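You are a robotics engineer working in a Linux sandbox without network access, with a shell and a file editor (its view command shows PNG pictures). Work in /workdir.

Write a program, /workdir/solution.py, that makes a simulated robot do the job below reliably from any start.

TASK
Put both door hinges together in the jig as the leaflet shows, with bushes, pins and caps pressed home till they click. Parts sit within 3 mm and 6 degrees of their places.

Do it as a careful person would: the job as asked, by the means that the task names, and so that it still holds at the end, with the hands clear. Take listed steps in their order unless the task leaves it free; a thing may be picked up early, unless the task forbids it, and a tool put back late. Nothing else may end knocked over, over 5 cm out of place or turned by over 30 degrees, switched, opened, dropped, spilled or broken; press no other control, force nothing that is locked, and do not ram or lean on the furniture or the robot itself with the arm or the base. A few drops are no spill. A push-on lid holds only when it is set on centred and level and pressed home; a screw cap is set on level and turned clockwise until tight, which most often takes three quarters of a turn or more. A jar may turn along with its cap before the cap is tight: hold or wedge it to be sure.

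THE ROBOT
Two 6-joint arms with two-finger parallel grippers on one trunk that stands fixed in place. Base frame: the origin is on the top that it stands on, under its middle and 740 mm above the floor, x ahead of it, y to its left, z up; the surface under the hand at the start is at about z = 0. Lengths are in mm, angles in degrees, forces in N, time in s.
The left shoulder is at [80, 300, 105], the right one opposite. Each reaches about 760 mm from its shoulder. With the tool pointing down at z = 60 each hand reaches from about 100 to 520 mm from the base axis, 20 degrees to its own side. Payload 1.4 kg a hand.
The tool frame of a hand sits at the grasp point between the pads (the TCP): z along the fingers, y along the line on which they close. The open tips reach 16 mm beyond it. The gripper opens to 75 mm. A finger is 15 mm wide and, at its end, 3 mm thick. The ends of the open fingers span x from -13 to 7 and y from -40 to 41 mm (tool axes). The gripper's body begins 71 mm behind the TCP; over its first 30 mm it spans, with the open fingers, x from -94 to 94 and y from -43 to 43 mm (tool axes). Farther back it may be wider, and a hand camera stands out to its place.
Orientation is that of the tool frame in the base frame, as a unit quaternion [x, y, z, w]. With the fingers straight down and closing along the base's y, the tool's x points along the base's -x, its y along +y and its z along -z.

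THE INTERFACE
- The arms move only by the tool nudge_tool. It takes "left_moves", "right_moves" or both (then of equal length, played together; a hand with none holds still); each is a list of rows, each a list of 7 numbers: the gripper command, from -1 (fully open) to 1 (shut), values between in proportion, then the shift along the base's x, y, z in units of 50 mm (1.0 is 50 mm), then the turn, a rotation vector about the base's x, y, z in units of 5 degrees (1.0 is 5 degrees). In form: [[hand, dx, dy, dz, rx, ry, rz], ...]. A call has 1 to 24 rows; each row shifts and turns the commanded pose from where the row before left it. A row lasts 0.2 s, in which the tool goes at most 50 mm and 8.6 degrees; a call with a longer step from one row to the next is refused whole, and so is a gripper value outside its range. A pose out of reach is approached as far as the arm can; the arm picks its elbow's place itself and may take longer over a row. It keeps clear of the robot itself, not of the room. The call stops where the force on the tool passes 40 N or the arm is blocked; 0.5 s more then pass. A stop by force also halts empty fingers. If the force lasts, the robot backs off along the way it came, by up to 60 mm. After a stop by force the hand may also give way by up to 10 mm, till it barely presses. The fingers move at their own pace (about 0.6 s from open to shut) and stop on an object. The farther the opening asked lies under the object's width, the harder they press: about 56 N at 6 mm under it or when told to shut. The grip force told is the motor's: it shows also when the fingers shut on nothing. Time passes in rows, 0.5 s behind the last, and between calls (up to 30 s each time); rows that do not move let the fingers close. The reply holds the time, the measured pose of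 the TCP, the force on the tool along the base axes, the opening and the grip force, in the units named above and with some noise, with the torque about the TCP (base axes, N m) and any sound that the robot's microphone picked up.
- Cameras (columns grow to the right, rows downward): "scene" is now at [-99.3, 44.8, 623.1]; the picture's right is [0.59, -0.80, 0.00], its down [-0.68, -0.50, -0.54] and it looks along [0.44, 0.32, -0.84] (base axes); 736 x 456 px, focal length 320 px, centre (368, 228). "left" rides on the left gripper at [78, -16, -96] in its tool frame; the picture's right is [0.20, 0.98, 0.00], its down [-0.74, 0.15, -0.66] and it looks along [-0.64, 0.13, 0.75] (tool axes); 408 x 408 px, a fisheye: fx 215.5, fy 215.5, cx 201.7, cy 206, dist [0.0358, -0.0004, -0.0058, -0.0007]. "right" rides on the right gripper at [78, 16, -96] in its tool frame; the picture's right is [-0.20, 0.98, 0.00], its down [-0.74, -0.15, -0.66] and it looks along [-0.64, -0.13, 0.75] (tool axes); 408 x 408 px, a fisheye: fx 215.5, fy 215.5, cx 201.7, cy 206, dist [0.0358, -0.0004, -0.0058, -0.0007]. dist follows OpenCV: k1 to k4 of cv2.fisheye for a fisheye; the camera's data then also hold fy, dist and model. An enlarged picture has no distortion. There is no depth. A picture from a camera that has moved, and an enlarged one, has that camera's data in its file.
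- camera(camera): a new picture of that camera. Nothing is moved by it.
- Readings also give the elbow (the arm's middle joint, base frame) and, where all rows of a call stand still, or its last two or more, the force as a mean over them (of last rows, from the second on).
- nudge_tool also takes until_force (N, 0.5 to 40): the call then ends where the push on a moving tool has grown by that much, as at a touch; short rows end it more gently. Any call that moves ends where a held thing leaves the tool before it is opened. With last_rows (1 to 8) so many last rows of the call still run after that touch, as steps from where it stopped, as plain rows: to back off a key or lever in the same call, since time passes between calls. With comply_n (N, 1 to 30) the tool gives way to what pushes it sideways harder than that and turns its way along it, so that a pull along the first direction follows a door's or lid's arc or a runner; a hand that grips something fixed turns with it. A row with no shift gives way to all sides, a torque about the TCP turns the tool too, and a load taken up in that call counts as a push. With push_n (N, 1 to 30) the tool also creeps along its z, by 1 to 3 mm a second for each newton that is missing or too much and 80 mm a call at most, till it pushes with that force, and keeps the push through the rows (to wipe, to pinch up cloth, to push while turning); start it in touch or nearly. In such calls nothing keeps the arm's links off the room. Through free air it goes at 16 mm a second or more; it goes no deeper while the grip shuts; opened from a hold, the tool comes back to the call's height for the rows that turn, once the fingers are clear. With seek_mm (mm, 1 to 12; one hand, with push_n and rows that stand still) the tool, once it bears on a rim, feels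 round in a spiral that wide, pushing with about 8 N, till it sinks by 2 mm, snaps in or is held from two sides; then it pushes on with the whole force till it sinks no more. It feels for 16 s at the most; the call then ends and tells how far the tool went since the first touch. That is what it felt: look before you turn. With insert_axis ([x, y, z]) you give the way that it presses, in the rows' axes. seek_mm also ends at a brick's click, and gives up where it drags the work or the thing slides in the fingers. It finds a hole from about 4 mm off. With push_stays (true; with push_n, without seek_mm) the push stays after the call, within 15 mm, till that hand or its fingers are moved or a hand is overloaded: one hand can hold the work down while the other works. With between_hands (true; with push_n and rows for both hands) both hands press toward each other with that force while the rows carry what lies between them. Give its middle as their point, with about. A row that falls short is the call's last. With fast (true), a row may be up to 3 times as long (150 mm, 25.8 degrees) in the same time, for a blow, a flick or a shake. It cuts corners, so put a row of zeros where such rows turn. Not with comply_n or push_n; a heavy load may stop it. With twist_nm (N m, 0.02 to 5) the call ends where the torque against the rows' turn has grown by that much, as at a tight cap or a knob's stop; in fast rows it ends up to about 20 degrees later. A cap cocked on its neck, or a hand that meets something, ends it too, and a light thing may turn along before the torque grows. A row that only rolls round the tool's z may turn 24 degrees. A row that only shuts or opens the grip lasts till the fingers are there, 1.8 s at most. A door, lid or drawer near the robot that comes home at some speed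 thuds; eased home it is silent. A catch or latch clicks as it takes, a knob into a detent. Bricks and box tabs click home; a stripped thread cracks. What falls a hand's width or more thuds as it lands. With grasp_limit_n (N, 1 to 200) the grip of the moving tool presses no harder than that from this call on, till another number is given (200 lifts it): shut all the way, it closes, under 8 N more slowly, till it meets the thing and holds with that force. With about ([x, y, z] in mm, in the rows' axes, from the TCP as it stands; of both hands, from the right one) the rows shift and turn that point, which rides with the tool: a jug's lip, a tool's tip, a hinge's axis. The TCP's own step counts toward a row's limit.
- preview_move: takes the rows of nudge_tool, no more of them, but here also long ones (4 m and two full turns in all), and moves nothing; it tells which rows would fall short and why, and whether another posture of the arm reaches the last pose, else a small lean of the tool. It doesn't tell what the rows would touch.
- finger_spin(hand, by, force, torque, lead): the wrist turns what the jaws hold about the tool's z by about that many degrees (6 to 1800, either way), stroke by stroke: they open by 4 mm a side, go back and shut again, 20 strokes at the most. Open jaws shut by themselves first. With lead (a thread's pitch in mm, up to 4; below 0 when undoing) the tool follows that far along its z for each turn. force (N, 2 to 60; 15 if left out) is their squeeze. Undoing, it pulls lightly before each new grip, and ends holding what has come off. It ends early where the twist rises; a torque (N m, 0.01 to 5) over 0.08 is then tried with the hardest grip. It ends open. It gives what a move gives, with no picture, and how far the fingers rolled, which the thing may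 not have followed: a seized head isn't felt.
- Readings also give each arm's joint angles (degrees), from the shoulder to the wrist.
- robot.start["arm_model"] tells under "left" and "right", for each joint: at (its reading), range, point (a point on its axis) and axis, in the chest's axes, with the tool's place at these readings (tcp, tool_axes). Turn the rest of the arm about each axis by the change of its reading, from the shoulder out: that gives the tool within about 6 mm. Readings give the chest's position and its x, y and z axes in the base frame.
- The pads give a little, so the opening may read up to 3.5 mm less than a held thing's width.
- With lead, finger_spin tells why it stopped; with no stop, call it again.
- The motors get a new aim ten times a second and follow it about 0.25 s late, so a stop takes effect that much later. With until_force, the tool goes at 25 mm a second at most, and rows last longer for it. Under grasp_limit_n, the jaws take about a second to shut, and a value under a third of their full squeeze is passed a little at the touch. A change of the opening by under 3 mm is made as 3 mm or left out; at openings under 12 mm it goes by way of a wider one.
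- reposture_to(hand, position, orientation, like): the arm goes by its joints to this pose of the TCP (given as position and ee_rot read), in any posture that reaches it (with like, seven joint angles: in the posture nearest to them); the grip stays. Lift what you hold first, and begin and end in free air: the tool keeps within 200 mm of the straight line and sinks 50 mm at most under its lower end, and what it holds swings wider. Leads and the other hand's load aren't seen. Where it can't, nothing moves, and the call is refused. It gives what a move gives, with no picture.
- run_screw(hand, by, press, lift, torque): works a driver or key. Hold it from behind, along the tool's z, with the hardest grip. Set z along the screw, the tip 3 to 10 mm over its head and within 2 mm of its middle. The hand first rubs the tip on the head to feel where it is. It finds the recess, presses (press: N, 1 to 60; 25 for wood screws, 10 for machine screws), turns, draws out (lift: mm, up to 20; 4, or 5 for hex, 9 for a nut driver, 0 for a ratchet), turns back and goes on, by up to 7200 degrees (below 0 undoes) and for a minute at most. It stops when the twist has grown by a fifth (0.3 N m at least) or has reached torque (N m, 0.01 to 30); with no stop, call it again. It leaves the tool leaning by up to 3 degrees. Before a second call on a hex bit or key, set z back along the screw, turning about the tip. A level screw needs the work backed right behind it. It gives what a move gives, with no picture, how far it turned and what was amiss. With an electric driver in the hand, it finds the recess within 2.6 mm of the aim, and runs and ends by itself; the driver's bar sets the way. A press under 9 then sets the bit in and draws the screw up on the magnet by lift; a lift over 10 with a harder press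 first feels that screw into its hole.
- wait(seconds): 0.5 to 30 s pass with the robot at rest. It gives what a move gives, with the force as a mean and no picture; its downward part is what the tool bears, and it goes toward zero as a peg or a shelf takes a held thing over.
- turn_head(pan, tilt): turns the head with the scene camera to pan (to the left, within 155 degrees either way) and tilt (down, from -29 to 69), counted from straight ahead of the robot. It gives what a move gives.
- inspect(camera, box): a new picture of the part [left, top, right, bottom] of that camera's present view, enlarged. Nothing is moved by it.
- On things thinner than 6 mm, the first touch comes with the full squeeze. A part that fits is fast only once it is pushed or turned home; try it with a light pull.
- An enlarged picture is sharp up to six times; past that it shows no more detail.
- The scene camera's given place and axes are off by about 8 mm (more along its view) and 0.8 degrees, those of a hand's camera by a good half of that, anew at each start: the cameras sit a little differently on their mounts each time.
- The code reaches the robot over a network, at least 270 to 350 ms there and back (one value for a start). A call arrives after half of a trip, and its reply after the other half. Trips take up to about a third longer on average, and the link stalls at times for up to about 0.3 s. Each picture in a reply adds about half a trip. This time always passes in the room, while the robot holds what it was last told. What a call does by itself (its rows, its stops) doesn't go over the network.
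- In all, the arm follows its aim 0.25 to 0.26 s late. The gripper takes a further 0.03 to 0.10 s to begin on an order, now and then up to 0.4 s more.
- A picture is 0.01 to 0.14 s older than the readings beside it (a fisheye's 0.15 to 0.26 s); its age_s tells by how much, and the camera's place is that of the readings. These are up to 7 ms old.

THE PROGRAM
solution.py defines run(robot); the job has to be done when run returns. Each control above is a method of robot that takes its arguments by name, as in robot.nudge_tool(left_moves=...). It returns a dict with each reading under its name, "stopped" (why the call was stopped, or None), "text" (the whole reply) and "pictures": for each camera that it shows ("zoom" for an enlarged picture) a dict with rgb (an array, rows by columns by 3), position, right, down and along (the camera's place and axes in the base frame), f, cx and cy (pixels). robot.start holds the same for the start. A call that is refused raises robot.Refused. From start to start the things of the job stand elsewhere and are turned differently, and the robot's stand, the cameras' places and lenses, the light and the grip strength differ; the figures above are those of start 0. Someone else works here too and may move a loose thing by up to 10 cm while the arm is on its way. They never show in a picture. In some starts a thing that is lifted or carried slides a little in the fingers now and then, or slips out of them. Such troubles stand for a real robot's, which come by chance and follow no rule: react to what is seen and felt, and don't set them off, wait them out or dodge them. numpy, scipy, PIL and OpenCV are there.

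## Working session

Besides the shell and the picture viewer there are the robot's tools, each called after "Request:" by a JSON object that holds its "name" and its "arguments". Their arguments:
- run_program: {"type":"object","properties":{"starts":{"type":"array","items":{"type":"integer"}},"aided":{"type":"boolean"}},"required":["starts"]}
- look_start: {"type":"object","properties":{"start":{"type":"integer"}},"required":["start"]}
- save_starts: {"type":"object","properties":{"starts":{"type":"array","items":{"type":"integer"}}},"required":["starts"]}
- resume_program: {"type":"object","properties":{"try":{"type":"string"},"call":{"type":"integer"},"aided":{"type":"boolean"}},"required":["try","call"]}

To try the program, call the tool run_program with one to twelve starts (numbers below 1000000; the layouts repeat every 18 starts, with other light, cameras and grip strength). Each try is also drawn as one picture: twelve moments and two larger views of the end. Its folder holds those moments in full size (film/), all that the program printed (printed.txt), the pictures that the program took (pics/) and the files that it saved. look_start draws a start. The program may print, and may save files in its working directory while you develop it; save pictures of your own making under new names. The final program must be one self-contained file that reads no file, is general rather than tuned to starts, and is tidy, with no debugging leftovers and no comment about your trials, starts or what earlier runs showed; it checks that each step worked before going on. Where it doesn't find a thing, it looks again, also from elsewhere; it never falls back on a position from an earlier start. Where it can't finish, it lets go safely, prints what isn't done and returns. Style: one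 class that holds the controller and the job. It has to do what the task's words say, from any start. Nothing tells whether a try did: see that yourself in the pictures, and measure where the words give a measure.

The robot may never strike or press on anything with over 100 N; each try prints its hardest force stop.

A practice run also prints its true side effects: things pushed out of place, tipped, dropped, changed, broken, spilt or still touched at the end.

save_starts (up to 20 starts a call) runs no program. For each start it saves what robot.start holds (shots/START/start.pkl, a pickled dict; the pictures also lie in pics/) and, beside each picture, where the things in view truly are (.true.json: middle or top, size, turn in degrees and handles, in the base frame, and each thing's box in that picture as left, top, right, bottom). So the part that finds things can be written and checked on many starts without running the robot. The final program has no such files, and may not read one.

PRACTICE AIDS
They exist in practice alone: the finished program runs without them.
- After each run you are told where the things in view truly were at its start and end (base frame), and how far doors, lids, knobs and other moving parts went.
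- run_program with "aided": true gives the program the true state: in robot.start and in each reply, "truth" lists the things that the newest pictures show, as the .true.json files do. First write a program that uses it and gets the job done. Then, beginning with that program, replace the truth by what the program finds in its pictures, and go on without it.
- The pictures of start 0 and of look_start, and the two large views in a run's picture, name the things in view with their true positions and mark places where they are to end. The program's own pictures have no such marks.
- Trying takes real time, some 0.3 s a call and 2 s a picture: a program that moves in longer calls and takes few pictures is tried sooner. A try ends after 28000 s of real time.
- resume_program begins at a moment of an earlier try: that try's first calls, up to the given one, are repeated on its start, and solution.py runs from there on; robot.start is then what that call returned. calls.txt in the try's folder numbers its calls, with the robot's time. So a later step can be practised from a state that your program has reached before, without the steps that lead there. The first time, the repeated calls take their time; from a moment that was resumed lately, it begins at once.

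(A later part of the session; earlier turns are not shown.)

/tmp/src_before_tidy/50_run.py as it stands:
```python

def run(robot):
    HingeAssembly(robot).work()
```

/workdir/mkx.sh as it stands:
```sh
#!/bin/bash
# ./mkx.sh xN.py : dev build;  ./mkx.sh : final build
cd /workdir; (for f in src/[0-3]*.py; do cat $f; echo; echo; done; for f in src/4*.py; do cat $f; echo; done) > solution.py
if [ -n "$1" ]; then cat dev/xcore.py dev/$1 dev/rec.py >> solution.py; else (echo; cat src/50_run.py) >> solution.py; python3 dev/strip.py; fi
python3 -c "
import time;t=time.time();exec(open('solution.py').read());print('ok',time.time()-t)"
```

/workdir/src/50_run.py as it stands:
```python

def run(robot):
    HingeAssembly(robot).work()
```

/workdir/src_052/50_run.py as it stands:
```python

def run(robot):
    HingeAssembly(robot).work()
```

```bash
cd /workdir; for s in 146 115; do echo "== $s"; grep -E "DROPPED|!!|DONE|FAILED|pick|seek" runs/053_start$s/log.txt | cut -c1-140 | head -40; done
```

```text
== 146
#16 pick body 0 left 12.885815080430078 6.1 [  0.   0. 180.]
#31 pick body 0 left 11.747488097111372 6.1 [  0.   0. 180.]
#36 !! body 0 the body 0 isn't where it was
#39 seek body 0
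#44 pick body 0 right 17.56731077436429 6.1 [  0. -30.   0.]
#50 pick body 0 right 17.56680441462745 6.1 [  0. -30.   0.]
#66 DROPPED body 0 [263.39 109.77 139.88]
#67 !! body 0 the body 0 slipped out
#70 seek body 0
#77 seek body 0
#82 pick body 0 left 11.132194465923963 6.1 [  0.   0. 180.]
#113 DONE body 0 226.1
#113 pick body 1 left 24.77466245758143 16.0 [ -7.85  -7.85 -89.75]
#130 pick body 1 left 11.676522142667494 6.1 [0. 0. 0.]
#141 DROPPED body 1 [320.83 354.94 116.39]
#142 !! body 1 the body 1 slipped out
#145 seek body 1
#150 pick body 1 left 43.58447887235597 6.1 [-46.59   0.   173.87]
#169 pick body 1 left 11.740146759410269 6.1 [0. 0. 0.]
#183 !! body 1 the body 1 slipped out
#186 seek body 1
#191 pick body 1 left 11.434894834676097 6.1 [0. 0. 0.]
#215 DONE body 1 433.7
#215 DONE bush 0 433.7
#215 DONE bush 1 433.7
#215 pick fork 0 left 5.749021604938741 30.0 [ -3.93  -3.93 -89.94]
#229 DROPPED fork 0 [258.02 242.85  99.19]
#230 !! fork 0 the fork 0 slipped out
#237 seek fork 0
#244 seek fork 0
#251 seek fork 0
#258 seek fork 0
#266 seek fork 0
#273 seek fork 0
#281 seek fork 0
#289 seek fork 0
#297 seek fork 0
#308 seek fork 0
#315 seek fork 0
#322 seek fork 0
== 115
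#9 pick body 0 left 10.57291299616439 6.1 [  0.   0. 180.]
#22 pick body 0 left 11.262809731225287 6.1 [  0.   0. 180.]
#37 DROPPED body 0 [226.24 194.36 107.25]
#38 !! body 0 the body 0 slipped out
#41 seek body 0
#46 pick body 0 left 10.722186075254706 6.1 [  0.   0. 180.]
#74 DONE body 0 113.6
#74 pick body 1 left 21.084400565587817 6.1 [0. 5. 0.]
#79 !! body 1 the body 1 isn't where it was
#82 seek body 1
#83 pick body 1 left 29.7166601566095 6.1 [  0.   0. 180.]
#102 pick body 1 left 11.695560179309378 6.1 [0. 0. 0.]
#117 DROPPED body 1 [310.76 323.21 120.78]
#118 !! body 1 the body 1 slipped out
#121 seek body 1
#128 seek body 1
#135 seek body 1
#149 seek body 1
#157 seek body 1
#165 seek body 1
#173 seek body 1
#174 pick body 1 left 12.361048969524578 6.1 [0. 0. 0.]
#202 DONE body 1 608.2
#202 DONE bush 0 608.2
#202 DONE bush 1 608.2
#202 pick fork 0 left 4.857396278924618 30.0 [ -3.93  -3.93 -89.94]
#215 DROPPED fork 0 [294.02 225.43 108.24]
#216 !! fork 0 the fork 0 slipped out
#219 seek fork 0
#225 pick fork 0 right 99.84329593570635 30.0 [-104.09 -104.09  -37.89]
#229 pick fork 0 left 92.79853165613851 30.0 [-83.74 -83.74 -58.63]
#250 pick fork 0 right 60.368681200842744 30.0 [-31.3   31.3   85.99]
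#273 pick fork 0 left 24.839392095835827 30.0 [ 0.  0. 90.]
#294 pick fork 0 left 10.821199487107135 30.0 [  3.93   3.93 -89.94]
#321 DONE fork 0 883.8
#321 pick fork 1 left 7.601255999331608 30.0 [ -7.85  -7.85 -89.75]
#335 DROPPED fork 1 [294.04 374.31 113.21]
#336 !! fork 1 the fork 1 slipped out
#339 seek fork 1
#346 seek fork 1
```

```bash
cd /workdir; ./mkx.sh; wc solution.py; awk 'length>128' solution.py | wc -l; grep -n -i -E "DEV|debug|truth|trial|open\(|start [0-9]|print\(" solution.py | cut -c1-160; python3 -m pyflakes solution.py 2>/dev/null | head; cp solution.py dev/final_054.py
```

```text
ok 0.7035923004150391
  2088  14990 115496 solution.py
0
2084:        print("\n".join(f"Not done: {name}: {why}" for name, why in self.undone.items()) or "Both hinges are put together.")
```

Request:
{"name": "run_program", "arguments": {"starts": [149,150,151,152,153,154,155,156,157,158,159,160]}}

```text
start 149: the program ran to its end; ended at 666 s after 447 calls; force stops 0; side effects: none; picture: runs/054_start149/film.png
truly, at the start (base frame, mm): body leaf middle [185.0, 85.0, 22.0], turned 106.0 degrees; forked door leaf middle [381.0, 83.0, 33.0], turned 100.0 degrees; stop roller middle [167.0, 550.0, 28.0], turned -93.0 degrees; body leaf middle [155.0, -18.0, 22.0], turned 95.0 degrees; forked door leaf middle [328.0, -17.0, 33.0], turned 96.0 degrees; stop roller middle [87.0, 554.0, 28.0], turned -93.0 degrees; hinge bush middle [169.0, 600.0, 36.0], turned -93.0 degrees; hinge pin middle [171.0, 650.0, 32.0], turned -93.0 degrees; roller cap middle [164.0, 500.0, 29.0], turned -93.0 degrees; hinge bush middle [89.0, 604.0, 36.0], turned -93.0 degrees; hinge pin middle [91.0, 654.0, 32.0], turned -93.0 degrees; roller cap middle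 [84.0, 504.0, 29.0], turned -93.0 degrees; hinge parts board middle [128.0, 577.0, 15.0], turned 87.0 degrees
truly, at the end (base frame, mm): body leaf middle [190.0, 240.0, 40.0], turned 90.0 degrees; forked door leaf middle [228.0, 360.0, 45.0], turned 90.0 degrees; stop roller middle [238.0, 240.0, 62.0], turned -160.0 degrees; body leaf middle [190.0, 360.0, 40.0], turned 90.0 degrees; forked door leaf middle [228.0, 240.0, 45.0], turned 90.0 degrees; stop roller middle [238.0, 360.0, 62.0], turned -138.0 degrees; hinge pin middle [210.0, 360.0, 40.0], turned -118.0 degrees; roller cap middle [238.0, 360.0, 75.0], turned -139.0 degrees; hinge pin middle [210.0, 240.0, 40.0], turned -178.0 degrees; roller cap middle [238.0, 240.0, 76.0], turned 141.0 degrees; work gloves middle [-149.0, 762.0, 13.0], turned 82.0 degrees; hinge parts board middle [128.0, 577.0, 15.0], turned 87.0 degrees; leaflet middle [-139.0, 298.0, 133.0], turned 95.0 degrees
Both hinges are put together.

start 150: the program ran to its end; ended at 614 s after 401 calls; force stops 0; side effects: none; picture: runs/054_start150/film.png
truly, at the start (base frame, mm): body leaf middle [185.0, 45.0, 22.0], turned -61.0 degrees; forked door leaf middle [78.0, -74.0, 33.0], turned -53.0 degrees; stop roller middle [335.0, -469.0, 28.0], turned 108.0 degrees; body leaf middle [35.0, 133.0, 22.0], turned -17.0 degrees; forked door leaf middle [-84.0, -122.0, 33.0], turned -75.0 degrees; stop roller middle [411.0, -445.0, 28.0], turned 108.0 degrees; hinge bush middle [350.0, -517.0, 36.0], turned 108.0 degrees; hinge pin middle [365.0, -564.0, 32.0], turned 108.0 degrees; roller cap middle [320.0, -421.0, 29.0], turned 108.0 degrees; hinge bush middle [426.0, -492.0, 36.0], turned 108.0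 degrees; hinge pin middle [441.0, -540.0, 32.0], turned 108.0 degrees; roller cap middle [396.0, -397.0, 29.0], turned 108.0 degrees; hinge parts board middle [380.0, -481.0, 15.0], turned -72.0 degrees; leaflet middle [523.0, -7.0, 133.0], turned -39.0 degrees
truly, at the end (base frame, mm): body leaf middle [212.0, -127.0, 40.0], turned -45.0 degrees; forked door leaf middle [185.0, -154.0, 45.0], turned -45.0 degrees; stop roller middle [263.0, -246.0, 62.0], turned 154.0 degrees; body leaf middle [296.0, -212.0, 40.0], turned -45.0 degrees; forked door leaf middle [270.0, -239.0, 45.0], turned -45.0 degrees; stop roller middle [179.0, -161.0, 62.0], turned -105.0 degrees; hinge pin middle [198.0, -141.0, 40.0], turned -167.0 degrees; roller cap middle [263.0, -246.0, 75.0], turned 145.0 degrees; hinge pin middle [283.0, -226.0, 40.0], turned 155.0 degrees; roller cap middle [178.0, -161.0, 75.0], turned 154.0 degrees; hinge parts board middle [380.0, -481.0, 15.0], turned -72.0 degrees
Both hinges are put together.

start 151: the program ran to its end; ended at 599 s after 396 calls; force stops 0; side effects: none; picture: runs/054_start151/film.png
truly, at the start (base frame, mm): body leaf middle [139.0, 60.0, 22.0], turned 77.0 degrees; forked door leaf middle [315.0, 62.0, 33.0], turned 58.0 degrees; stop roller middle [186.0, 610.0, 28.0], turned -57.0 degrees; body leaf middle [196.0, -79.0, 22.0], turned 55.0 degrees; forked door leaf middle [297.0, -38.0, 33.0], turned 73.0 degrees; stop roller middle [119.0, 566.0, 28.0], turned -57.0 degrees; hinge bush middle [159.0, 652.0, 36.0], turned -57.0 degrees; hinge pin middle [132.0, 694.0, 32.0], turned -57.0 degrees; roller cap middle [213.0, 567.0, 29.0], turned -57.0 degrees; hinge bush middle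 [92.0, 608.0, 36.0], turned -57.0 degrees; hinge pin middle [65.0, 651.0, 32.0], turned -57.0 degrees; roller cap middle [146.0, 524.0, 29.0], turned -57.0 degrees; hinge parts board middle [139.0, 609.0, 15.0], turned 123.0 degrees
truly, at the end (base frame, mm): body leaf middle [190.0, 240.0, 40.0], turned 90.0 degrees; forked door leaf middle [228.0, 240.0, 45.0], turned 90.0 degrees; stop roller middle [238.0, 240.0, 62.0], turned -131.0 degrees; body leaf middle [190.0, 360.0, 40.0], turned 90.0 degrees; forked door leaf middle [228.0, 360.0, 45.0], turned 90.0 degrees; stop roller middle [238.0, 360.0, 62.0], turned -111.0 degrees; hinge pin middle [210.0, 240.0, 40.0], turned -143.0 degrees; roller cap middle [238.0, 240.0, 75.0], turned -141.0 degrees; hinge pin middle [210.0, 360.0, 40.0], turned -101.0 degrees; roller cap middle [238.0, 360.0, 75.0], turned -101.0 degrees; work gloves middle [-149.0, 762.0, 13.0], turned 82.0 degrees; hinge parts board middle [140.0, 609.0, 15.0], turned 123.0 degrees; leaflet middle [-145.0, 291.0, 133.0], turned 87.0 degrees
Both hinges are put together.

start 152: the program ran to its end; ended at 527 s after 343 calls; force stops 0; side effects: none; picture: runs/054_start152/film.png
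truly, at the start (base frame, mm): body leaf middle [275.0, 7.0, 22.0], turned -96.0 degrees; forked door leaf middle [155.0, -16.0, 33.0], turned -91.0 degrees; stop roller middle [122.0, -463.0, 28.0], turned 77.0 degrees; body leaf middle [251.0, 95.0, 22.0], turned -77.0 degrees; forked door leaf middle [105.0, 102.0, 33.0], turned -110.0 degrees; stop roller middle [200.0, -481.0, 28.0], turned 77.0 degrees; hinge bush middle [111.0, -512.0, 36.0], turned 77.0 degrees; hinge pin middle [100.0, -560.0, 32.0], turned 77.0 degrees; roller cap middle [133.0, -414.0, 29.0], turned 77.0 degrees; hinge bush middle [189.0, -529.0, 36.0], turned 77.0 degrees; hinge pin middle [178.0, -578.0, 32.0], turned 77.0 degrees; roller cap middle [211.0, -432.0, 29.0], turned 77.0 degrees; leaflet middle [486.0, -148.0, 133.0], turned -83.0 degrees; hinge parts board middle [155.0, -496.0, 15.0], turned -103.0 degrees; work gloves middle [499.0, -662.0, 13.0], turned -98.0 degrees
truly, at the end (base frame, mm): body leaf middle [159.0, -140.0, 40.0], turned -90.0 degrees; forked door leaf middle [155.0, -16.0, 33.0], turned -91.0 degrees; stop roller middle [112.0, -140.0, 62.0], turned -147.0 degrees; body leaf middle [160.0, -260.0, 40.0], turned -90.0 degrees; forked door leaf middle [122.0, -140.0, 45.0], turned -90.0 degrees; stop roller middle [200.0, -481.0, 28.0], turned 77.0 degrees; hinge pin middle [140.0, -140.0, 40.0], turned -156.0 degrees; roller cap middle [112.0, -140.0, 75.0], turned 133.0 degrees; hinge bush middle [140.0, -260.0, 36.0], turned 32.0 degrees; hinge pin middle [178.0, -578.0, 32.0], turned 77.0 degrees; roller cap middle [211.0, -432.0, 29.0], turned 77.0 degrees; hinge parts board middle [156.0, -496.0, 15.0], turned -103.0 degrees
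Not done: fork 1: the block that an arm stands on takes up its seat
Not done: pin 1: a step before it isn't done
Not done: roller 1: a step before it isn't done
Not done: cap 1: a step before it isn't done

start 153: the program ran to its end; ended at 565 s after 410 calls; force stops 0; side effects: none; picture: runs/054_start153/film.png
truly, at the start (base frame, mm): body leaf middle [81.0, 80.0, 22.0], turned 92.0 degrees; forked door leaf middle [366.0, 108.0, 33.0], turned 95.0 degrees; stop roller middle [301.0, 545.0, 28.0], turned -105.0 degrees; body leaf middle [199.0, 45.0, 22.0], turned 60.0 degrees; forked door leaf middle [344.0, 17.0, 33.0], turned 100.0 degrees; stop roller middle [224.0, 566.0, 28.0], turned -105.0 degrees; hinge bush middle [314.0, 594.0, 36.0], turned -105.0 degrees; hinge pin middle [327.0, 642.0, 32.0], turned -105.0 degrees; roller cap middle [289.0, 497.0, 29.0], turned -105.0 degrees; hinge bush middle [237.0, 614.0, 36.0], turned -105.0 degrees; hinge pin middle [250.0, 662.0, 32.0], turned -105.0 degrees; roller cap middle [211.0, 517.0, 29.0], turned -105.0 degrees; hinge parts board middle [269.0, 580.0, 15.0], turned 75.0 degrees
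truly, at the end (base frame, mm): body leaf middle [190.0, 240.0, 40.0], turned 90.0 degrees; forked door leaf middle [228.0, 360.0, 45.0], turned 90.0 degrees; stop roller middle [238.0, 360.0, 62.0], turned -110.0 degrees; body leaf middle [190.0, 360.0, 40.0], turned 90.0 degrees; forked door leaf middle [228.0, 240.0, 45.0], turned 90.0 degrees; stop roller middle [238.0, 240.0, 62.0], turned -160.0 degrees; hinge bush middle [210.0, 360.0, 36.0], turned 179.0 degrees; hinge pin middle [210.0, 240.0, 40.0], turned -149.0 degrees; roller cap middle [238.0, 360.0, 75.0], turned -120.0 degrees; hinge pin middle [210.0, 360.0, 40.0], turned -120.0 degrees; roller cap middle [238.0, 240.0, 75.0], turned -170.0 degrees; work gloves middle [-149.0, 762.0, 13.0], turned 82.0 degrees; hinge parts board middle [269.0, 580.0, 15.0], turned 75.0 degrees; leaflet middle [-137.0, 275.0, 133.0], turned 93.0 degrees
Both hinges are put together.

start 154: the program ran to its end; ended at 841 s after 541 calls; force stops 0; side effects: none; picture: runs/054_start154/film.png
truly, at the start (base frame, mm): body leaf middle [114.0, 33.0, 22.0], turned -6.0 degrees; forked door leaf middle [-84.0, -102.0, 33.0], turned -20.0 degrees; stop roller middle [316.0, -465.0, 28.0], turned 160.0 degrees; body leaf middle [70.0, 140.0, 22.0], turned -48.0 degrees; stop roller middle [343.0, -390.0, 28.0], turned 160.0 degrees; hinge bush middle [363.0, -482.0, 36.0], turned 160.0 degrees; hinge pin middle [410.0, -499.0, 32.0], turned 160.0 degrees; roller cap middle [269.0, -448.0, 29.0], turned 160.0 degrees; hinge bush middle [390.0, -407.0, 36.0], turned 160.0 degrees; hinge pin middle [437.0, -424.0, 32.0], turned 160.0 degrees; roller cap middle [296.0, -373.0, 29.0],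 turned 160.0 degrees; hinge parts board middle [353.0, -436.0, 15.0], turned -20.0 degrees; leaflet middle [420.0, 4.0, 133.0], turned -47.0 degrees
truly, at the end (base frame, mm): body leaf middle [226.0, -213.0, 40.0], turned -45.0 degrees; forked door leaf middle [199.0, -239.0, 45.0], turned -45.0 degrees; stop roller middle [192.0, -246.0, 62.0], turned -94.0 degrees; body leaf middle [141.0, -128.0, 40.0], turned -45.0 degrees; forked door leaf middle [114.0, -154.0, 45.0], turned -44.0 degrees; stop roller middle [107.0, -161.0, 62.0], turned -112.0 degrees; hinge pin middle [212.0, -227.0, 40.0], turned -153.0 degrees; roller cap middle [192.0, -246.0, 75.0], turned -175.0 degrees; hinge bush middle [127.0, -141.0, 36.0], turned 179.0 degrees; hinge pin middle [127.0, -142.0, 40.0], turned -133.0 degrees; roller cap middle [107.0, -162.0, 75.0], turned -124.0 degrees; hinge parts board middle [353.0, -436.0, 15.0], turned -20.0 degrees
Both hinges are put together.

start 155: the program ran to its end; ended at 691 s after 443 calls; force stops 0; side effects: none; picture: runs/054_start155/film.png
truly, at the start (base frame, mm): body leaf middle [174.0, 105.0, 22.0], turned 66.0 degrees; forked door leaf middle [332.0, 110.0, 33.0], turned 92.0 degrees; stop roller middle [399.0, 577.0, 28.0], turned -84.0 degrees; body leaf middle [104.0, -35.0, 22.0], turned 56.0 degrees; forked door leaf middle [336.0, -27.0, 33.0], turned 109.0 degrees; stop roller middle [320.0, 569.0, 28.0], turned -84.0 degrees; hinge bush middle [394.0, 627.0, 36.0], turned -84.0 degrees; hinge pin middle [389.0, 677.0, 32.0], turned -84.0 degrees; roller cap middle [405.0, 527.0, 29.0], turned -84.0 degrees; hinge bush middle [315.0, 619.0, 36.0], turned -84.0 degrees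; hinge pin middle [310.0, 668.0, 32.0], turned -84.0 degrees; roller cap middle [325.0, 519.0, 29.0], turned -84.0 degrees; hinge parts board middle [357.0, 598.0, 15.0], turned 96.0 degrees; work gloves middle [-149.0, 762.0, 13.0], turned 82.0 degrees; leaflet middle [-155.0, 385.0, 133.0], turned 91.0 degrees
truly, at the end (base frame, mm): body leaf middle [190.0, 240.0, 40.0], turned 90.0 degrees; forked door leaf middle [228.0, 360.0, 45.0], turned 90.0 degrees; stop roller middle [238.0, 360.0, 62.0], turned 19.0 degrees; body leaf middle [190.0, 360.0, 40.0], turned 90.0 degrees; forked door leaf middle [228.0, 240.0, 45.0], turned 90.0 degrees; stop roller middle [238.0, 240.0, 62.0], turned 130.0 degrees; hinge bush middle [210.0, 240.0, 36.0], turned -111.0 degrees; hinge pin middle [210.0, 240.0, 40.0], turned -117.0 degrees; roller cap middle [238.0, 240.0, 75.0], turned -18.0 degrees; hinge bush middle [210.0, 360.0, 36.0], turned -66.0 degrees; hinge pin middle [210.0, 360.0, 40.0], turned -87.0 degrees; roller cap middle [238.0, 360.0, 75.0], turned -88.0 degrees; work gloves middle [-149.0, 762.0, 13.0], turned 82.0 degrees; leaflet middle [-155.0, 385.0, 133.0], turned 91.0 degrees
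Both hinges are put together.

start 156: the program ran to its end; ended at 551 s after 367 calls; force stops 0; side effects: none; picture: runs/054_start156/film.png
truly, at the start (base frame, mm): body leaf middle [265.0, 413.0, 22.0], turned -80.0 degrees; forked door leaf middle [-21.0, 438.0, 33.0], turned -117.0 degrees; stop roller middle [194.0, -65.0, 28.0], turned 95.0 degrees; body leaf middle [230.0, 509.0, 22.0], turned -87.0 degrees; forked door leaf middle [137.0, 430.0, 33.0], turned -70.0 degrees; stop roller middle [274.0, -58.0, 28.0], turned 95.0 degrees; hinge bush middle [199.0, -115.0, 36.0], turned 95.0 degrees; hinge pin middle [203.0, -165.0, 32.0], turned 95.0 degrees; roller cap middle [189.0, -15.0, 29.0], turned 95.0 degrees; hinge bush middle [278.0, -107.0, 36.0], turned 95.0 degrees; hinge pin middle [283.0, -157.0, 32.0], turned 95.0 degrees; roller cap middle [269.0, -8.0, 29.0], turned 95.0 degrees; work gloves middle [499.0, -262.0, 13.0], turned -98.0 degrees; leaflet middle [477.0, 322.0, 133.0], turned -97.0 degrees; hinge parts board middle [236.0, -86.0, 15.0], turned -85.0 degrees; pencil middle [530.0, -700.0, 4.0], turned -76.0 degrees
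truly, at the end (base frame, mm): body leaf middle [160.0, 260.0, 40.0], turned -90.0 degrees; forked door leaf middle [-21.0, 438.0, 33.0], turned -117.0 degrees; stop roller middle [194.0, -65.0, 28.0], turned 95.0 degrees; body leaf middle [160.0, 140.0, 40.0], turned -90.0 degrees; forked door leaf middle [122.0, 140.0, 45.0], turned -90.0 degrees; stop roller middle [112.0, 140.0, 62.0], turned 22.0 degrees; hinge bush middle [140.0, 260.0, 36.0], turned 61.0 degrees; hinge pin middle [203.0, -165.0, 32.0], turned 95.0 degrees; roller cap middle [112.0, 140.0, 75.0], turned 112.0 degrees; hinge pin middle [140.0, 140.0, 40.0], turned 140.0 degrees; roller cap middle [269.0, -8.0, 29.0], turned 95.0 degrees; pencil middle [530.0, -700.0, 4.0], turned -76.0 degrees
Not done: fork 0: the block that an arm stands on takes up its seat
Not done: pin 0: a step before it isn't done
Not done: roller 0: a step before it isn't done
Not done: cap 0: a step before it isn't done

start 157: the program ran to its end; ended at 661 s after 444 calls; force stops 0; side effects: none; picture: runs/054_start157/film.png
truly, at the start (base frame, mm): body leaf middle [85.0, -476.0, 22.0], turned 111.0 degrees; forked door leaf middle [374.0, -377.0, 33.0], turned 61.0 degrees; stop roller middle [282.0, 28.0, 28.0], turned -88.0 degrees; body leaf middle [215.0, -462.0, 22.0], turned 94.0 degrees; forked door leaf middle [224.0, -563.0, 33.0], turned 76.0 degrees; stop roller middle [203.0, 25.0, 28.0], turned -88.0 degrees; hinge bush middle [281.0, 78.0, 36.0], turned -88.0 degrees; hinge pin middle [279.0, 128.0, 32.0], turned -88.0 degrees; roller cap middle [284.0, -22.0, 29.0], turned -88.0 degrees; hinge bush middle [201.0, 75.0, 36.0], turned -88.0 degrees; hinge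 pin middle [199.0, 125.0, 32.0], turned -88.0 degrees; roller cap middle [204.0, -25.0, 29.0], turned -88.0 degrees; hinge parts board middle [242.0, 52.0, 15.0], turned 92.0 degrees
truly, at the end (base frame, mm): body leaf middle [191.0, -310.0, 40.0], turned 91.0 degrees; forked door leaf middle [228.0, -190.0, 45.0], turned 90.0 degrees; stop roller middle [238.0, -190.0, 62.0], turned 142.0 degrees; body leaf middle [190.0, -190.0, 40.0], turned 90.0 degrees; forked door leaf middle [228.0, -310.0, 45.0], turned 90.0 degrees; stop roller middle [238.0, -310.0, 62.0], turned 157.0 degrees; hinge bush middle [210.0, -310.0, 36.0], turned 126.0 degrees; hinge pin middle [210.0, -310.0, 40.0], turned -178.0 degrees; roller cap middle [238.0, -190.0, 75.0], turned -99.0 degrees; hinge pin middle [210.0, -190.0, 40.0], turned -148.0 degrees; roller cap middle [238.0, -310.0, 75.0], turned -169.0 degrees
Both hinges are put together.

start 158: the program ran to its end; ended at 677 s after 472 calls; force stops 0; side effects: none; picture: runs/054_start158/film.png
truly, at the start (base frame, mm): body leaf middle [80.0, 92.0, 22.0], turned 61.0 degrees; forked door leaf middle [312.0, 94.0, 33.0], turned 97.0 degrees; stop roller middle [229.0, 596.0, 28.0], turned -96.0 degrees; body leaf middle [107.0, -38.0, 22.0], turned 105.0 degrees; forked door leaf middle [359.0, 0.0, 33.0], turned 79.0 degrees; stop roller middle [150.0, 604.0, 28.0], turned -96.0 degrees; hinge bush middle [234.0, 646.0, 36.0], turned -96.0 degrees; hinge pin middle [239.0, 696.0, 32.0], turned -96.0 degrees; roller cap middle [224.0, 547.0, 29.0], turned -96.0 degrees; hinge bush middle [155.0, 654.0, 36.0], turned -96.0 degrees; hinge pin middle [160.0, 704.0, 32.0], turned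 -96.0 degrees; roller cap middle [145.0, 554.0, 29.0], turned -96.0 degrees; hinge parts board middle [192.0, 625.0, 15.0], turned 84.0 degrees
truly, at the end (base frame, mm): body leaf middle [190.0, 240.0, 40.0], turned 90.0 degrees; forked door leaf middle [228.0, 240.0, 45.0], turned 90.0 degrees; stop roller middle [238.0, 240.0, 62.0], turned -150.0 degrees; body leaf middle [190.0, 360.0, 40.0], turned 90.0 degrees; forked door leaf middle [228.0, 360.0, 45.0], turned 91.0 degrees; stop roller middle [238.0, 360.0, 62.0], turned -130.0 degrees; hinge pin middle [210.0, 360.0, 40.0], turned -120.0 degrees; roller cap middle [238.0, 240.0, 75.0], turned -150.0 degrees; hinge pin middle [210.0, 240.0, 40.0], turned -179.0 degrees; roller cap middle [238.0, 360.0, 75.0], turned -130.0 degrees; work gloves middle [-149.0, 762.0, 13.0], turned 82.0 degrees; hinge parts board middle [192.0, 625.0, 15.0], turned 84.0 degrees; leaflet middle [-138.0, 329.0, 133.0], turned 86.0 degrees
Both hinges are put together.

start 159: the program ran to its end; ended at 687 s after 422 calls; force stops 0; side effects: none; picture: runs/054_start159/film.png
truly, at the start (base frame, mm): body leaf middle [271.0, 48.0, 22.0], turned -122.0 degrees; forked door leaf middle [102.0, 42.0, 33.0], turned -101.0 degrees; stop roller middle [190.0, -426.0, 28.0], turned 108.0 degrees; body leaf middle [191.0, 194.0, 22.0], turned -91.0 degrees; forked door leaf middle [102.0, 131.0, 33.0], turned -95.0 degrees; stop roller middle [266.0, -400.0, 28.0], turned 108.0 degrees; hinge bush middle [206.0, -473.0, 36.0], turned 108.0 degrees; hinge pin middle [221.0, -520.0, 32.0], turned 108.0 degrees; roller cap middle [174.0, -378.0, 29.0], turned 108.0 degrees; hinge bush middle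 [282.0, -448.0, 36.0], turned 108.0 degrees; hinge pin middle [297.0, -495.0, 32.0], turned 108.0 degrees; roller cap middle [250.0, -353.0, 29.0], turned 108.0 degrees; hinge parts board middle [236.0, -437.0, 15.0], turned -72.0 degrees; work gloves middle [549.0, -612.0, 13.0], turned -98.0 degrees
truly, at the end (base frame, mm): body leaf middle [210.0, -90.0, 40.0], turned -90.0 degrees; forked door leaf middle [172.0, -210.0, 45.0], turned -90.0 degrees; stop roller middle [162.0, -90.0, 62.0], turned -160.0 degrees; body leaf middle [210.0, -210.0, 40.0], turned -90.0 degrees; forked door leaf middle [172.0, -90.0, 45.0], turned -90.0 degrees; stop roller middle [162.0, -210.0, 62.0], turned 144.0 degrees; hinge pin middle [190.0, -210.0, 40.0], turned -180.0 degrees; roller cap middle [162.0, -210.0, 75.0], turned -170.0 degrees; hinge pin middle [190.0, -90.0, 40.0], turned -170.0 degrees; roller cap middle [162.0, -90.0, 75.0], turned -150.0 degrees
Both hinges are put together.

start 160: the program ran to its end; ended at 605 s after 438 calls; force stops 0; side effects: none; picture: runs/054_start160/film.png
truly, at the start (base frame, mm): body leaf middle [81.0, 117.0, 22.0], turned 74.0 degrees; forked door leaf middle [344.0, 120.0, 33.0], turned 57.0 degrees; stop roller middle [244.0, 564.0, 28.0], turned -94.0 degrees; body leaf middle [179.0, -57.0, 22.0], turned 92.0 degrees; forked door leaf middle [366.0, -8.0, 33.0], turned 133.0 degrees; stop roller middle [165.0, 570.0, 28.0], turned -94.0 degrees; hinge bush middle [248.0, 614.0, 36.0], turned -94.0 degrees; hinge pin middle [252.0, 664.0, 32.0], turned -94.0 degrees; roller cap middle [241.0, 514.0, 29.0], turned -94.0 degrees; hinge bush middle [168.0, 620.0, 36.0], turned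 -94.0 degrees; hinge pin middle [172.0, 670.0, 32.0], turned -94.0 degrees; roller cap middle [161.0, 520.0, 29.0], turned -94.0 degrees; hinge parts board middle [206.0, 592.0, 15.0], turned 86.0 degrees
truly, at the end (base frame, mm): body leaf middle [190.0, 240.0, 40.0], turned 90.0 degrees; forked door leaf middle [228.0, 240.0, 45.0], turned 90.0 degrees; stop roller middle [238.0, 360.0, 62.0], turned -111.0 degrees; body leaf middle [190.0, 360.0, 40.0], turned 90.0 degrees; forked door leaf middle [228.0, 360.0, 45.0], turned 90.0 degrees; stop roller middle [238.0, 240.0, 62.0], turned -171.0 degrees; hinge pin middle [210.0, 240.0, 40.0], turned -150.0 degrees; roller cap middle [238.0, 360.0, 75.0], turned -110.0 degrees; hinge pin middle [210.0, 360.0, 40.0], turned 179.0 degrees; roller cap middle [238.0, 240.0, 75.0], turned 179.0 degrees; work gloves middle [-149.0, 762.0, 13.0], turned 82.0 degrees; hinge parts board middle [206.0, 592.0, 15.0], turned 86.0 degrees; leaflet middle [-141.0, 327.0, 133.0], turned 87.0 degrees
Both hinges are put together.
```

View /workdir/runs/054_start154/film.png

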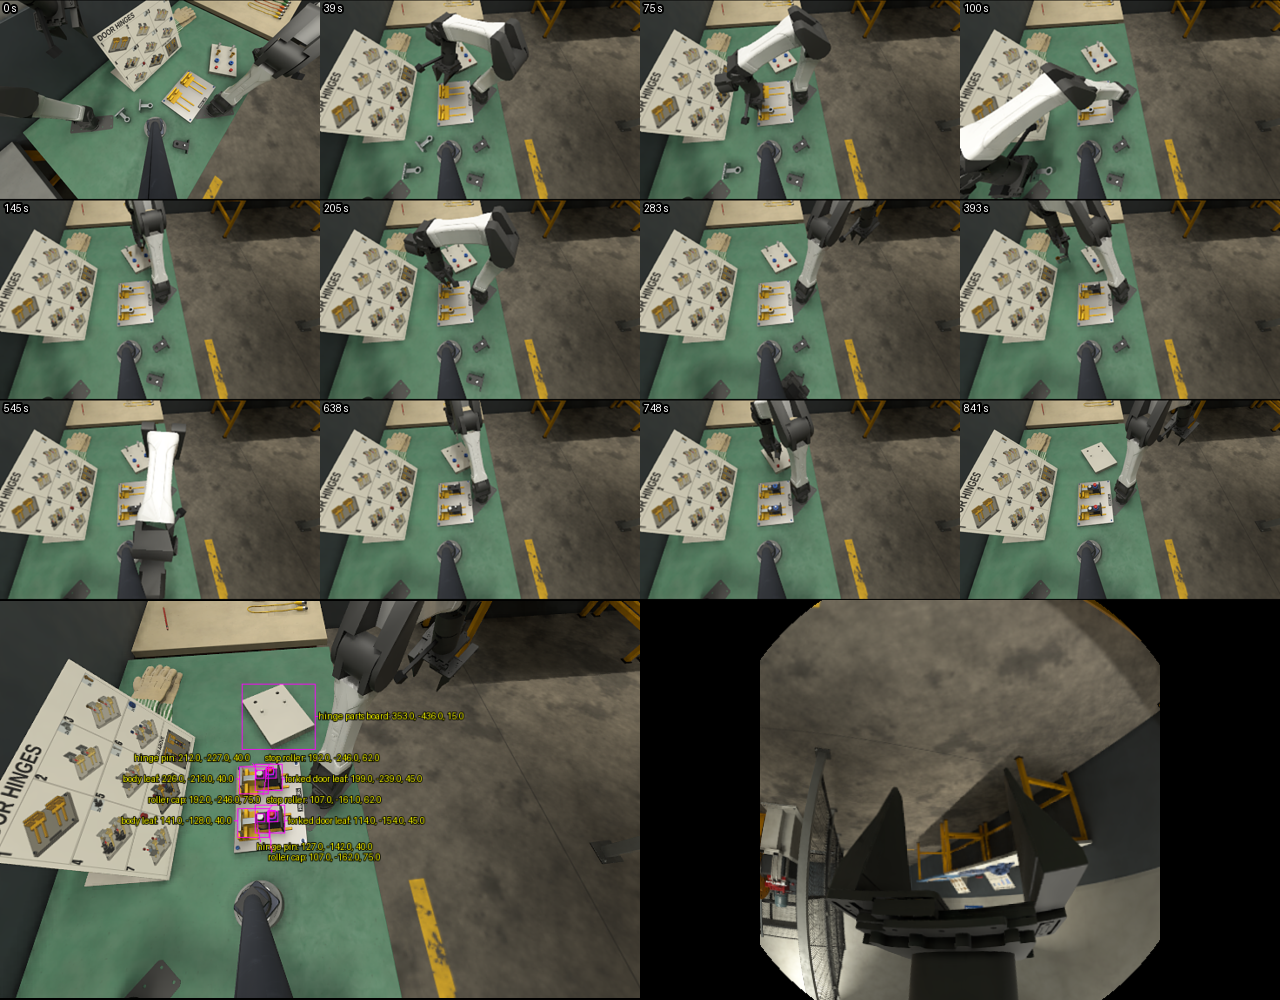

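```bash
cd /workdir; ls runs/054_start154; head -20 runs/054_start154/calls.txt | cut -c1-200; cat runs/054_start154/printed.txt | tail -5
```

```text
calls.txt
film
film.png
pics
printed.txt
solution.py
1 1.3 s turn_head
2 1.6 s inspect
3 2.2 s inspect
4 3.8 s inspect
5 5.9 s inspect
6 7.1 s inspect
7 8.2 s inspect
8 9.4 s inspect
9 10.6 s inspect
10 11.8 s inspect
11 12.9 s inspect
12 14.0 s inspect
13 16.8 s turn_head
14 17.1 s inspect
15 17.7 s inspect
16 19.9 s preview_move
17 24.5 s nudge_tool
18 25.6 s nudge_tool
19 26.0 s inspect
20 26.7 s inspect
Both hinges are put together.
```

Request:
{"name": "run_program", "arguments": {"starts": [161,162,163,164,165,166]}}

```text
start 161: the program ran to its end; ended at 586 s after 390 calls; force stops 0; side effects: none; picture: runs/055_start161/film.png
truly, at the start (base frame, mm): body leaf middle [117.0, -56.0, 22.0], turned -41.0 degrees; forked door leaf middle [2.0, -174.0, 33.0], turned -22.0 degrees; stop roller middle [408.0, -436.0, 28.0], turned 131.0 degrees; body leaf middle [155.0, 124.0, 22.0], turned -50.0 degrees; forked door leaf middle [-71.0, -70.0, 33.0], turned -46.0 degrees; stop roller middle [468.0, -383.0, 28.0], turned 131.0 degrees; hinge bush middle [441.0, -473.0, 36.0], turned 131.0 degrees; hinge pin middle [473.0, -511.0, 32.0], turned 131.0 degrees; roller cap middle [375.0, -398.0, 29.0], turned 131.0 degrees; hinge bush middle [501.0, -421.0, 36.0], turned 131.0 degrees; hinge pin middle [534.0, -458.0, 32.0], turned 131.0 degrees; roller cap middle [435.0, -345.0, 29.0], turned 131.0 degrees; leaflet middle [514.0, 8.0, 133.0], turned -42.0 degrees; hinge parts board middle [454.0, -428.0, 15.0], turned -49.0 degrees
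truly, at the end (base frame, mm): body leaf middle [212.0, -128.0, 40.0], turned -45.0 degrees; forked door leaf middle [185.0, -154.0, 45.0], turned -45.0 degrees; stop roller middle [263.0, -246.0, 62.0], turned 158.0 degrees; body leaf middle [297.0, -213.0, 40.0], turned -45.0 degrees; forked door leaf middle [270.0, -239.0, 45.0], turned -45.0 degrees; stop roller middle [178.0, -161.0, 62.0], turned 73.0 degrees; hinge pin middle [283.0, -226.0, 40.0], turned -178.0 degrees; roller cap middle [263.0, -246.0, 75.0], turned 153.0 degrees; hinge pin middle [198.0, -141.0, 40.0], turned -179.0 degrees; roller cap middle [178.0, -161.0, 75.0], turned 164.0 degrees; hinge parts board middle [454.0, -428.0, 15.0], turned -49.0 degrees
Both hinges are put together.

start 162: the program ran to its end; ended at 622 s after 419 calls; force stops 0; side effects: none; picture: runs/055_start162/film.png
truly, at the start (base frame, mm): body leaf middle [82.0, 121.0, 22.0], turned 122.0 degrees; forked door leaf middle [346.0, 115.0, 33.0], turned 62.0 degrees; stop roller middle [347.0, 545.0, 28.0], turned -89.0 degrees; body leaf middle [136.0, -45.0, 22.0], turned 84.0 degrees; forked door leaf middle [344.0, -7.0, 33.0], turned 61.0 degrees; stop roller middle [267.0, 543.0, 28.0], turned -89.0 degrees; hinge bush middle [346.0, 595.0, 36.0], turned -89.0 degrees; hinge pin middle [345.0, 645.0, 32.0], turned -89.0 degrees; roller cap middle [349.0, 495.0, 29.0], turned -89.0 degrees; hinge bush middle [266.0, 593.0, 36.0], turned -89.0 degrees; hinge pin middle [265.0, 643.0, 32.0], turned -89.0 degrees; roller cap middle [269.0, 493.0, 29.0], turned -89.0 degrees; hinge parts board middle [307.0, 569.0, 15.0], turned 91.0 degrees
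truly, at the end (base frame, mm): body leaf middle [190.0, 240.0, 40.0], turned 90.0 degrees; forked door leaf middle [228.0, 240.0, 45.0], turned 90.0 degrees; stop roller middle [238.0, 360.0, 62.0], turned -91.0 degrees; body leaf middle [190.0, 360.0, 40.0], turned 90.0 degrees; forked door leaf middle [228.0, 360.0, 45.0], turned 90.0 degrees; stop roller middle [238.0, 240.0, 62.0], turned -119.0 degrees; hinge bush middle [210.0, 240.0, 36.0], turned -129.0 degrees; hinge pin middle [210.0, 360.0, 40.0], turned -89.0 degrees; roller cap middle [238.0, 240.0, 75.0], turned -109.0 degrees; hinge bush middle [210.0, 360.0, 36.0], turned 170.0 degrees; hinge pin middle [210.0, 240.0, 40.0], turned -149.0 degrees; roller cap middle [238.0, 360.0, 75.0], turned -89.0 degrees; work gloves middle [-149.0, 762.0, 13.0], turned 82.0 degrees; hinge parts board middle [307.0, 569.0, 15.0], turned 91.0 degrees
Both hinges are put together.

start 163: the program ran to its end; ended at 698 s after 449 calls; force stops 0; side effects: none; picture: runs/055_start163/film.png
truly, at the start (base frame, mm): body leaf middle [286.0, 191.0, 22.0], turned -93.0 degrees; forked door leaf middle [26.0, 162.0, 33.0], turned -68.0 degrees; stop roller middle [210.0, -361.0, 28.0], turned 120.0 degrees; body leaf middle [289.0, 295.0, 22.0], turned -125.0 degrees; forked door leaf middle [152.0, 156.0, 33.0], turned -55.0 degrees; stop roller middle [279.0, -320.0, 28.0], turned 120.0 degrees; hinge bush middle [235.0, -404.0, 36.0], turned 120.0 degrees; hinge pin middle [260.0, -447.0, 32.0], turned 120.0 degrees; roller cap middle [185.0, -317.0, 29.0], turned 120.0 degrees; hinge bush middle [304.0, -364.0, 36.0], turned 120.0 degrees; hinge pin middle [329.0, -407.0,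 32.0], turned 120.0 degrees; roller cap middle [254.0, -277.0, 29.0], turned 120.0 degrees; hinge parts board middle [257.0, -362.0, 15.0], turned -60.0 degrees; leaflet middle [510.0, -56.0, 133.0], turned -95.0 degrees; work gloves middle [549.0, -512.0, 13.0], turned -98.0 degrees
truly, at the end (base frame, mm): body leaf middle [210.0, -110.0, 40.0], turned -90.0 degrees; forked door leaf middle [172.0, 10.0, 45.0], turned -90.0 degrees; stop roller middle [162.0, -110.0, 62.0], turned -153.0 degrees; body leaf middle [210.0, 10.0, 40.0], turned -90.0 degrees; forked door leaf middle [172.0, -110.0, 45.0], turned -90.0 degrees; stop roller middle [163.0, 9.0, 62.0], turned 159.0 degrees; hinge pin middle [190.0, -110.0, 40.0], turned -160.0 degrees; roller cap middle [162.0, -110.0, 75.0], turned -128.0 degrees; hinge pin middle [190.0, 10.0, 40.0], turned -151.0 degrees; roller cap middle [162.0, 10.0, 75.0], turned -40.0 degrees
Both hinges are put together.

start 164: the program ran to its end; ended at 563 s after 415 calls; force stops 0; side effects: none; picture: runs/055_start164/film.png
truly, at the start (base frame, mm): body leaf middle [148.0, 76.0, 22.0], turned 85.0 degrees; forked door leaf middle [396.0, 112.0, 33.0], turned 108.0 degrees; stop roller middle [164.0, 547.0, 28.0], turned -125.0 degrees; body leaf middle [170.0, -59.0, 22.0], turned 73.0 degrees; forked door leaf middle [348.0, 30.0, 33.0], turned 90.0 degrees; stop roller middle [98.0, 593.0, 28.0], turned -125.0 degrees; hinge bush middle [193.0, 588.0, 36.0], turned -125.0 degrees; hinge pin middle [221.0, 629.0, 32.0], turned -125.0 degrees; roller cap middle [135.0, 506.0, 29.0], turned -125.0 degrees; hinge bush middle [127.0, 634.0, 36.0], turned -125.0 degrees; hinge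 pin middle [156.0, 675.0, 32.0], turned -125.0 degrees; roller cap middle [70.0, 552.0, 29.0], turned -125.0 degrees; hinge parts board middle [145.0, 591.0, 15.0], turned 55.0 degrees
truly, at the end (base frame, mm): body leaf middle [190.0, 240.0, 40.0], turned 90.0 degrees; forked door leaf middle [228.0, 360.0, 45.0], turned 90.0 degrees; stop roller middle [238.0, 360.0, 62.0], turned 139.0 degrees; body leaf middle [190.0, 360.0, 40.0], turned 90.0 degrees; forked door leaf middle [228.0, 240.0, 45.0], turned 90.0 degrees; stop roller middle [238.0, 240.0, 62.0], turned 158.0 degrees; hinge pin middle [210.0, 360.0, 40.0], turned -150.0 degrees; roller cap middle [238.0, 240.0, 75.0], turned 139.0 degrees; hinge pin middle [210.0, 240.0, 40.0], turned 169.0 degrees; roller cap middle [238.0, 360.0, 75.0], turned -170.0 degrees; hinge parts board middle [146.0, 591.0, 15.0], turned 55.0 degrees; leaflet middle [-133.0, 357.0, 133.0], turned 82.0 degrees
Both hinges are put together.

start 165: the program ran to its end; ended at 727 s after 499 calls; force stops 0; side effects: none; picture: runs/055_start165/film.png
truly, at the start (base frame, mm): body leaf middle [130.0, 27.0, 22.0], turned -47.0 degrees; forked door leaf middle [-114.0, -151.0, 33.0], turned -73.0 degrees; stop roller middle [289.0, -498.0, 28.0], turned 145.0 degrees; body leaf middle [44.0, 134.0, 22.0], turned -87.0 degrees; forked door leaf middle [-181.0, -50.0, 33.0], turned -23.0 degrees; stop roller middle [335.0, -432.0, 28.0], turned 145.0 degrees; hinge bush middle [330.0, -527.0, 36.0], turned 145.0 degrees; hinge pin middle [372.0, -555.0, 32.0], turned 145.0 degrees; roller cap middle [248.0, -470.0, 29.0], turned 145.0 degrees; hinge bush middle [376.0, -461.0, 36.0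], turned 145.0 degrees; hinge pin middle [417.0, -489.0, 32.0], turned 145.0 degrees; roller cap middle [294.0, -404.0, 29.0], turned 145.0 degrees; hinge parts board middle [333.0, -479.0, 15.0], turned -35.0 degrees; leaflet middle [341.0, 90.0, 133.0], turned -37.0 degrees
truly, at the end (base frame, mm): body leaf middle [226.0, -213.0, 40.0], turned -45.0 degrees; forked door leaf middle [114.0, -154.0, 45.0], turned -45.0 degrees; stop roller middle [193.0, -246.0, 62.0], turned -114.0 degrees; body leaf middle [141.0, -128.0, 40.0], turned -45.0 degrees; forked door leaf middle [199.0, -239.0, 45.0], turned -45.0 degrees; stop roller middle [107.0, -162.0, 62.0], turned -144.0 degrees; hinge pin middle [127.0, -142.0, 40.0], turned -124.0 degrees; roller cap middle [107.0, -161.0, 75.0], turned -116.0 degrees; hinge pin middle [212.0, -226.0, 40.0], turned -164.0 degrees; roller cap middle [192.0, -246.0, 75.0], turned 166.0 degrees; hinge parts board middle [333.0, -479.0, 15.0], turned -35.0 degrees; leaflet middle [341.0, 90.0, 133.0], turned -37.0 degrees
Both hinges are put together.

start 166: the program ran to its end; ended at 617 s after 437 calls; force stops 0; side effects: none; picture: runs/055_start166/film.png
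truly, at the start (base frame, mm): body leaf middle [302.0, -5.0, 22.0], turned -63.0 degrees; forked door leaf middle [104.0, 77.0, 33.0], turned -81.0 degrees; stop roller middle [147.0, -484.0, 28.0], turned 121.0 degrees; body leaf middle [299.0, 133.0, 22.0], turned -130.0 degrees; forked door leaf middle [147.0, 194.0, 33.0], turned -63.0 degrees; stop roller middle [216.0, -443.0, 28.0], turned 121.0 degrees; hinge bush middle [173.0, -527.0, 36.0], turned 121.0 degrees; hinge pin middle [199.0, -570.0, 32.0], turned 121.0 degrees; roller cap middle [122.0, -441.0, 29.0], turned 121.0 degrees; hinge bush middle [242.0, -486.0, 36.0], turned 121.0 degrees; hinge pin middle [267.0, -529.0, 32.0], turned 121.0 degrees; leaflet middle [532.0, -132.0, 133.0], turned -99.0 degrees; hinge parts board middle [194.0, -485.0, 15.0], turned -59.0 degrees; work gloves middle [549.0, -612.0, 13.0], turned -98.0 degrees
truly, at the end (base frame, mm): body leaf middle [210.0, -210.0, 40.0], turned -90.0 degrees; forked door leaf middle [172.0, -90.0, 45.0], turned -90.0 degrees; stop roller middle [162.0, -90.0, 62.0], turned -120.0 degrees; body leaf middle [210.0, -90.0, 40.0], turned -90.0 degrees; forked door leaf middle [172.0, -210.0, 45.0], turned -90.0 degrees; stop roller middle [162.0, -210.0, 62.0], turned -162.0 degrees; hinge pin middle [190.0, -210.0, 40.0], turned -171.0 degrees; roller cap middle [162.0, -90.0, 75.0], turned -92.0 degrees; hinge pin middle [190.0, -90.0, 40.0], turned -161.0 degrees; roller cap middle [162.0, -210.0, 75.0], turned -141.0 degrees; hinge parts board middle [195.0, -485.0, 15.0], turned -59.0 degrees; work gloves middle [549.0, -612.0, 13.0], turned -98.0 degrees
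Both hinges are put together.
```

View /workdir/runs/054_start152/film.png

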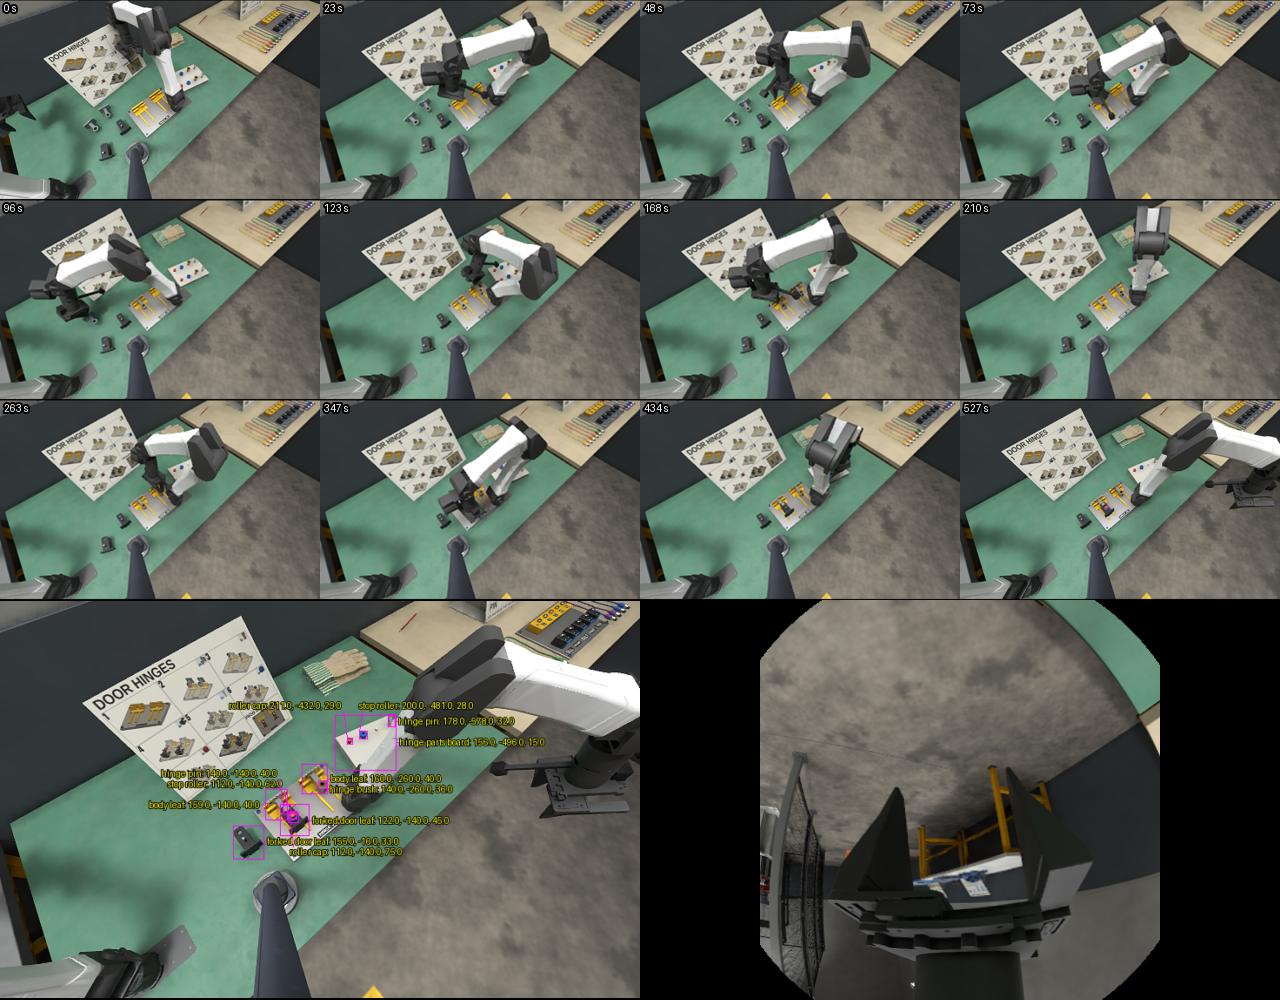

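```bash
cd /workdir; grep -n -i -B2 -A14 "block that an arm" solution.py | cut -c1-150; grep -n "FOOT\|foot" solution.py | cut -c1-170
```

```text
2048-                    raise RuntimeError("a step before it isn't done")
2049-                if kind_of(name) == "fork" and self.foot_room(name, -1) <= SEAT_ROOM:
2050:                    raise RuntimeError("the block that an arm stands on takes up its seat")
2051-                self.fit(name)
2052-                self.undone.pop(name, None)
2053-            except self.troubles as error:
2054-                self.undone[name] = error
2055-                self.set_down()
2056-
2057-    def review(self):
2058-        """Look once more at each finished hinge, and note the parts that have left their places."""
2059-        for station in (0, 1):
2060-            if f"cap {station}" not in self.undone:
2061-                for view in self.hand_views(self.middle(f"fork {station}"), 1):
2062-                    view = self.picture(view.source, np.vstack([self.bounds(f"{kind} {station}", 10) for kind in STEPS]))
2063-                    self.observe(view, "jig")
2064-                    for name in (f"{kind} {station}" for kind in ("body", "fork", "roller", "cap")):
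110:def foot(hand):
117:    T, frames = frame(foot(hand)), []
136:    x, y, z = np.moveaxis(wrist[..., :3, 3] - foot(hand), -1, 0)
194:    return frame(foot(hand) * [1, 1, 0] + rot(Z * turn) @ (reach, 0, height), pointing(turn, pitch))
222:def foot_gap(P):
234:    room = np.minimum(room, (foot_gap(P[..., low, :]) - radius[low]).min(-1) - 5)
513:SEAT_ROOM = -6.0  # a part that would reach farther than this into an arm's foot can't be seated
1439:            gaps = [rod_distance(P, a, b) - r for a, b, r in MAST] + [foot_gap(P), norm(P - frames[1][:, None, :3, 3]) - 42]
1615:        arm, far = self.arms[hand], foot(OTHER[hand])
1708:    def foot_room(self, name, stop):
1711:        return foot_gap(apply(self.seat(name) @ frame((0, y, z)), self.model(name).dots)).min()
2003:        """Where an arm's foot bars the fork's slide, put the fork on at the other station and swap the two bodies."""
2045:                        if self.foot_room(f"fork {barred}", 0) < 3 and self.foot_room(f"fork {barred}", -1) > SEAT_ROOM:
2049:                if kind_of(name) == "fork" and self.foot_room(name, -1) <= SEAT_ROOM:
```

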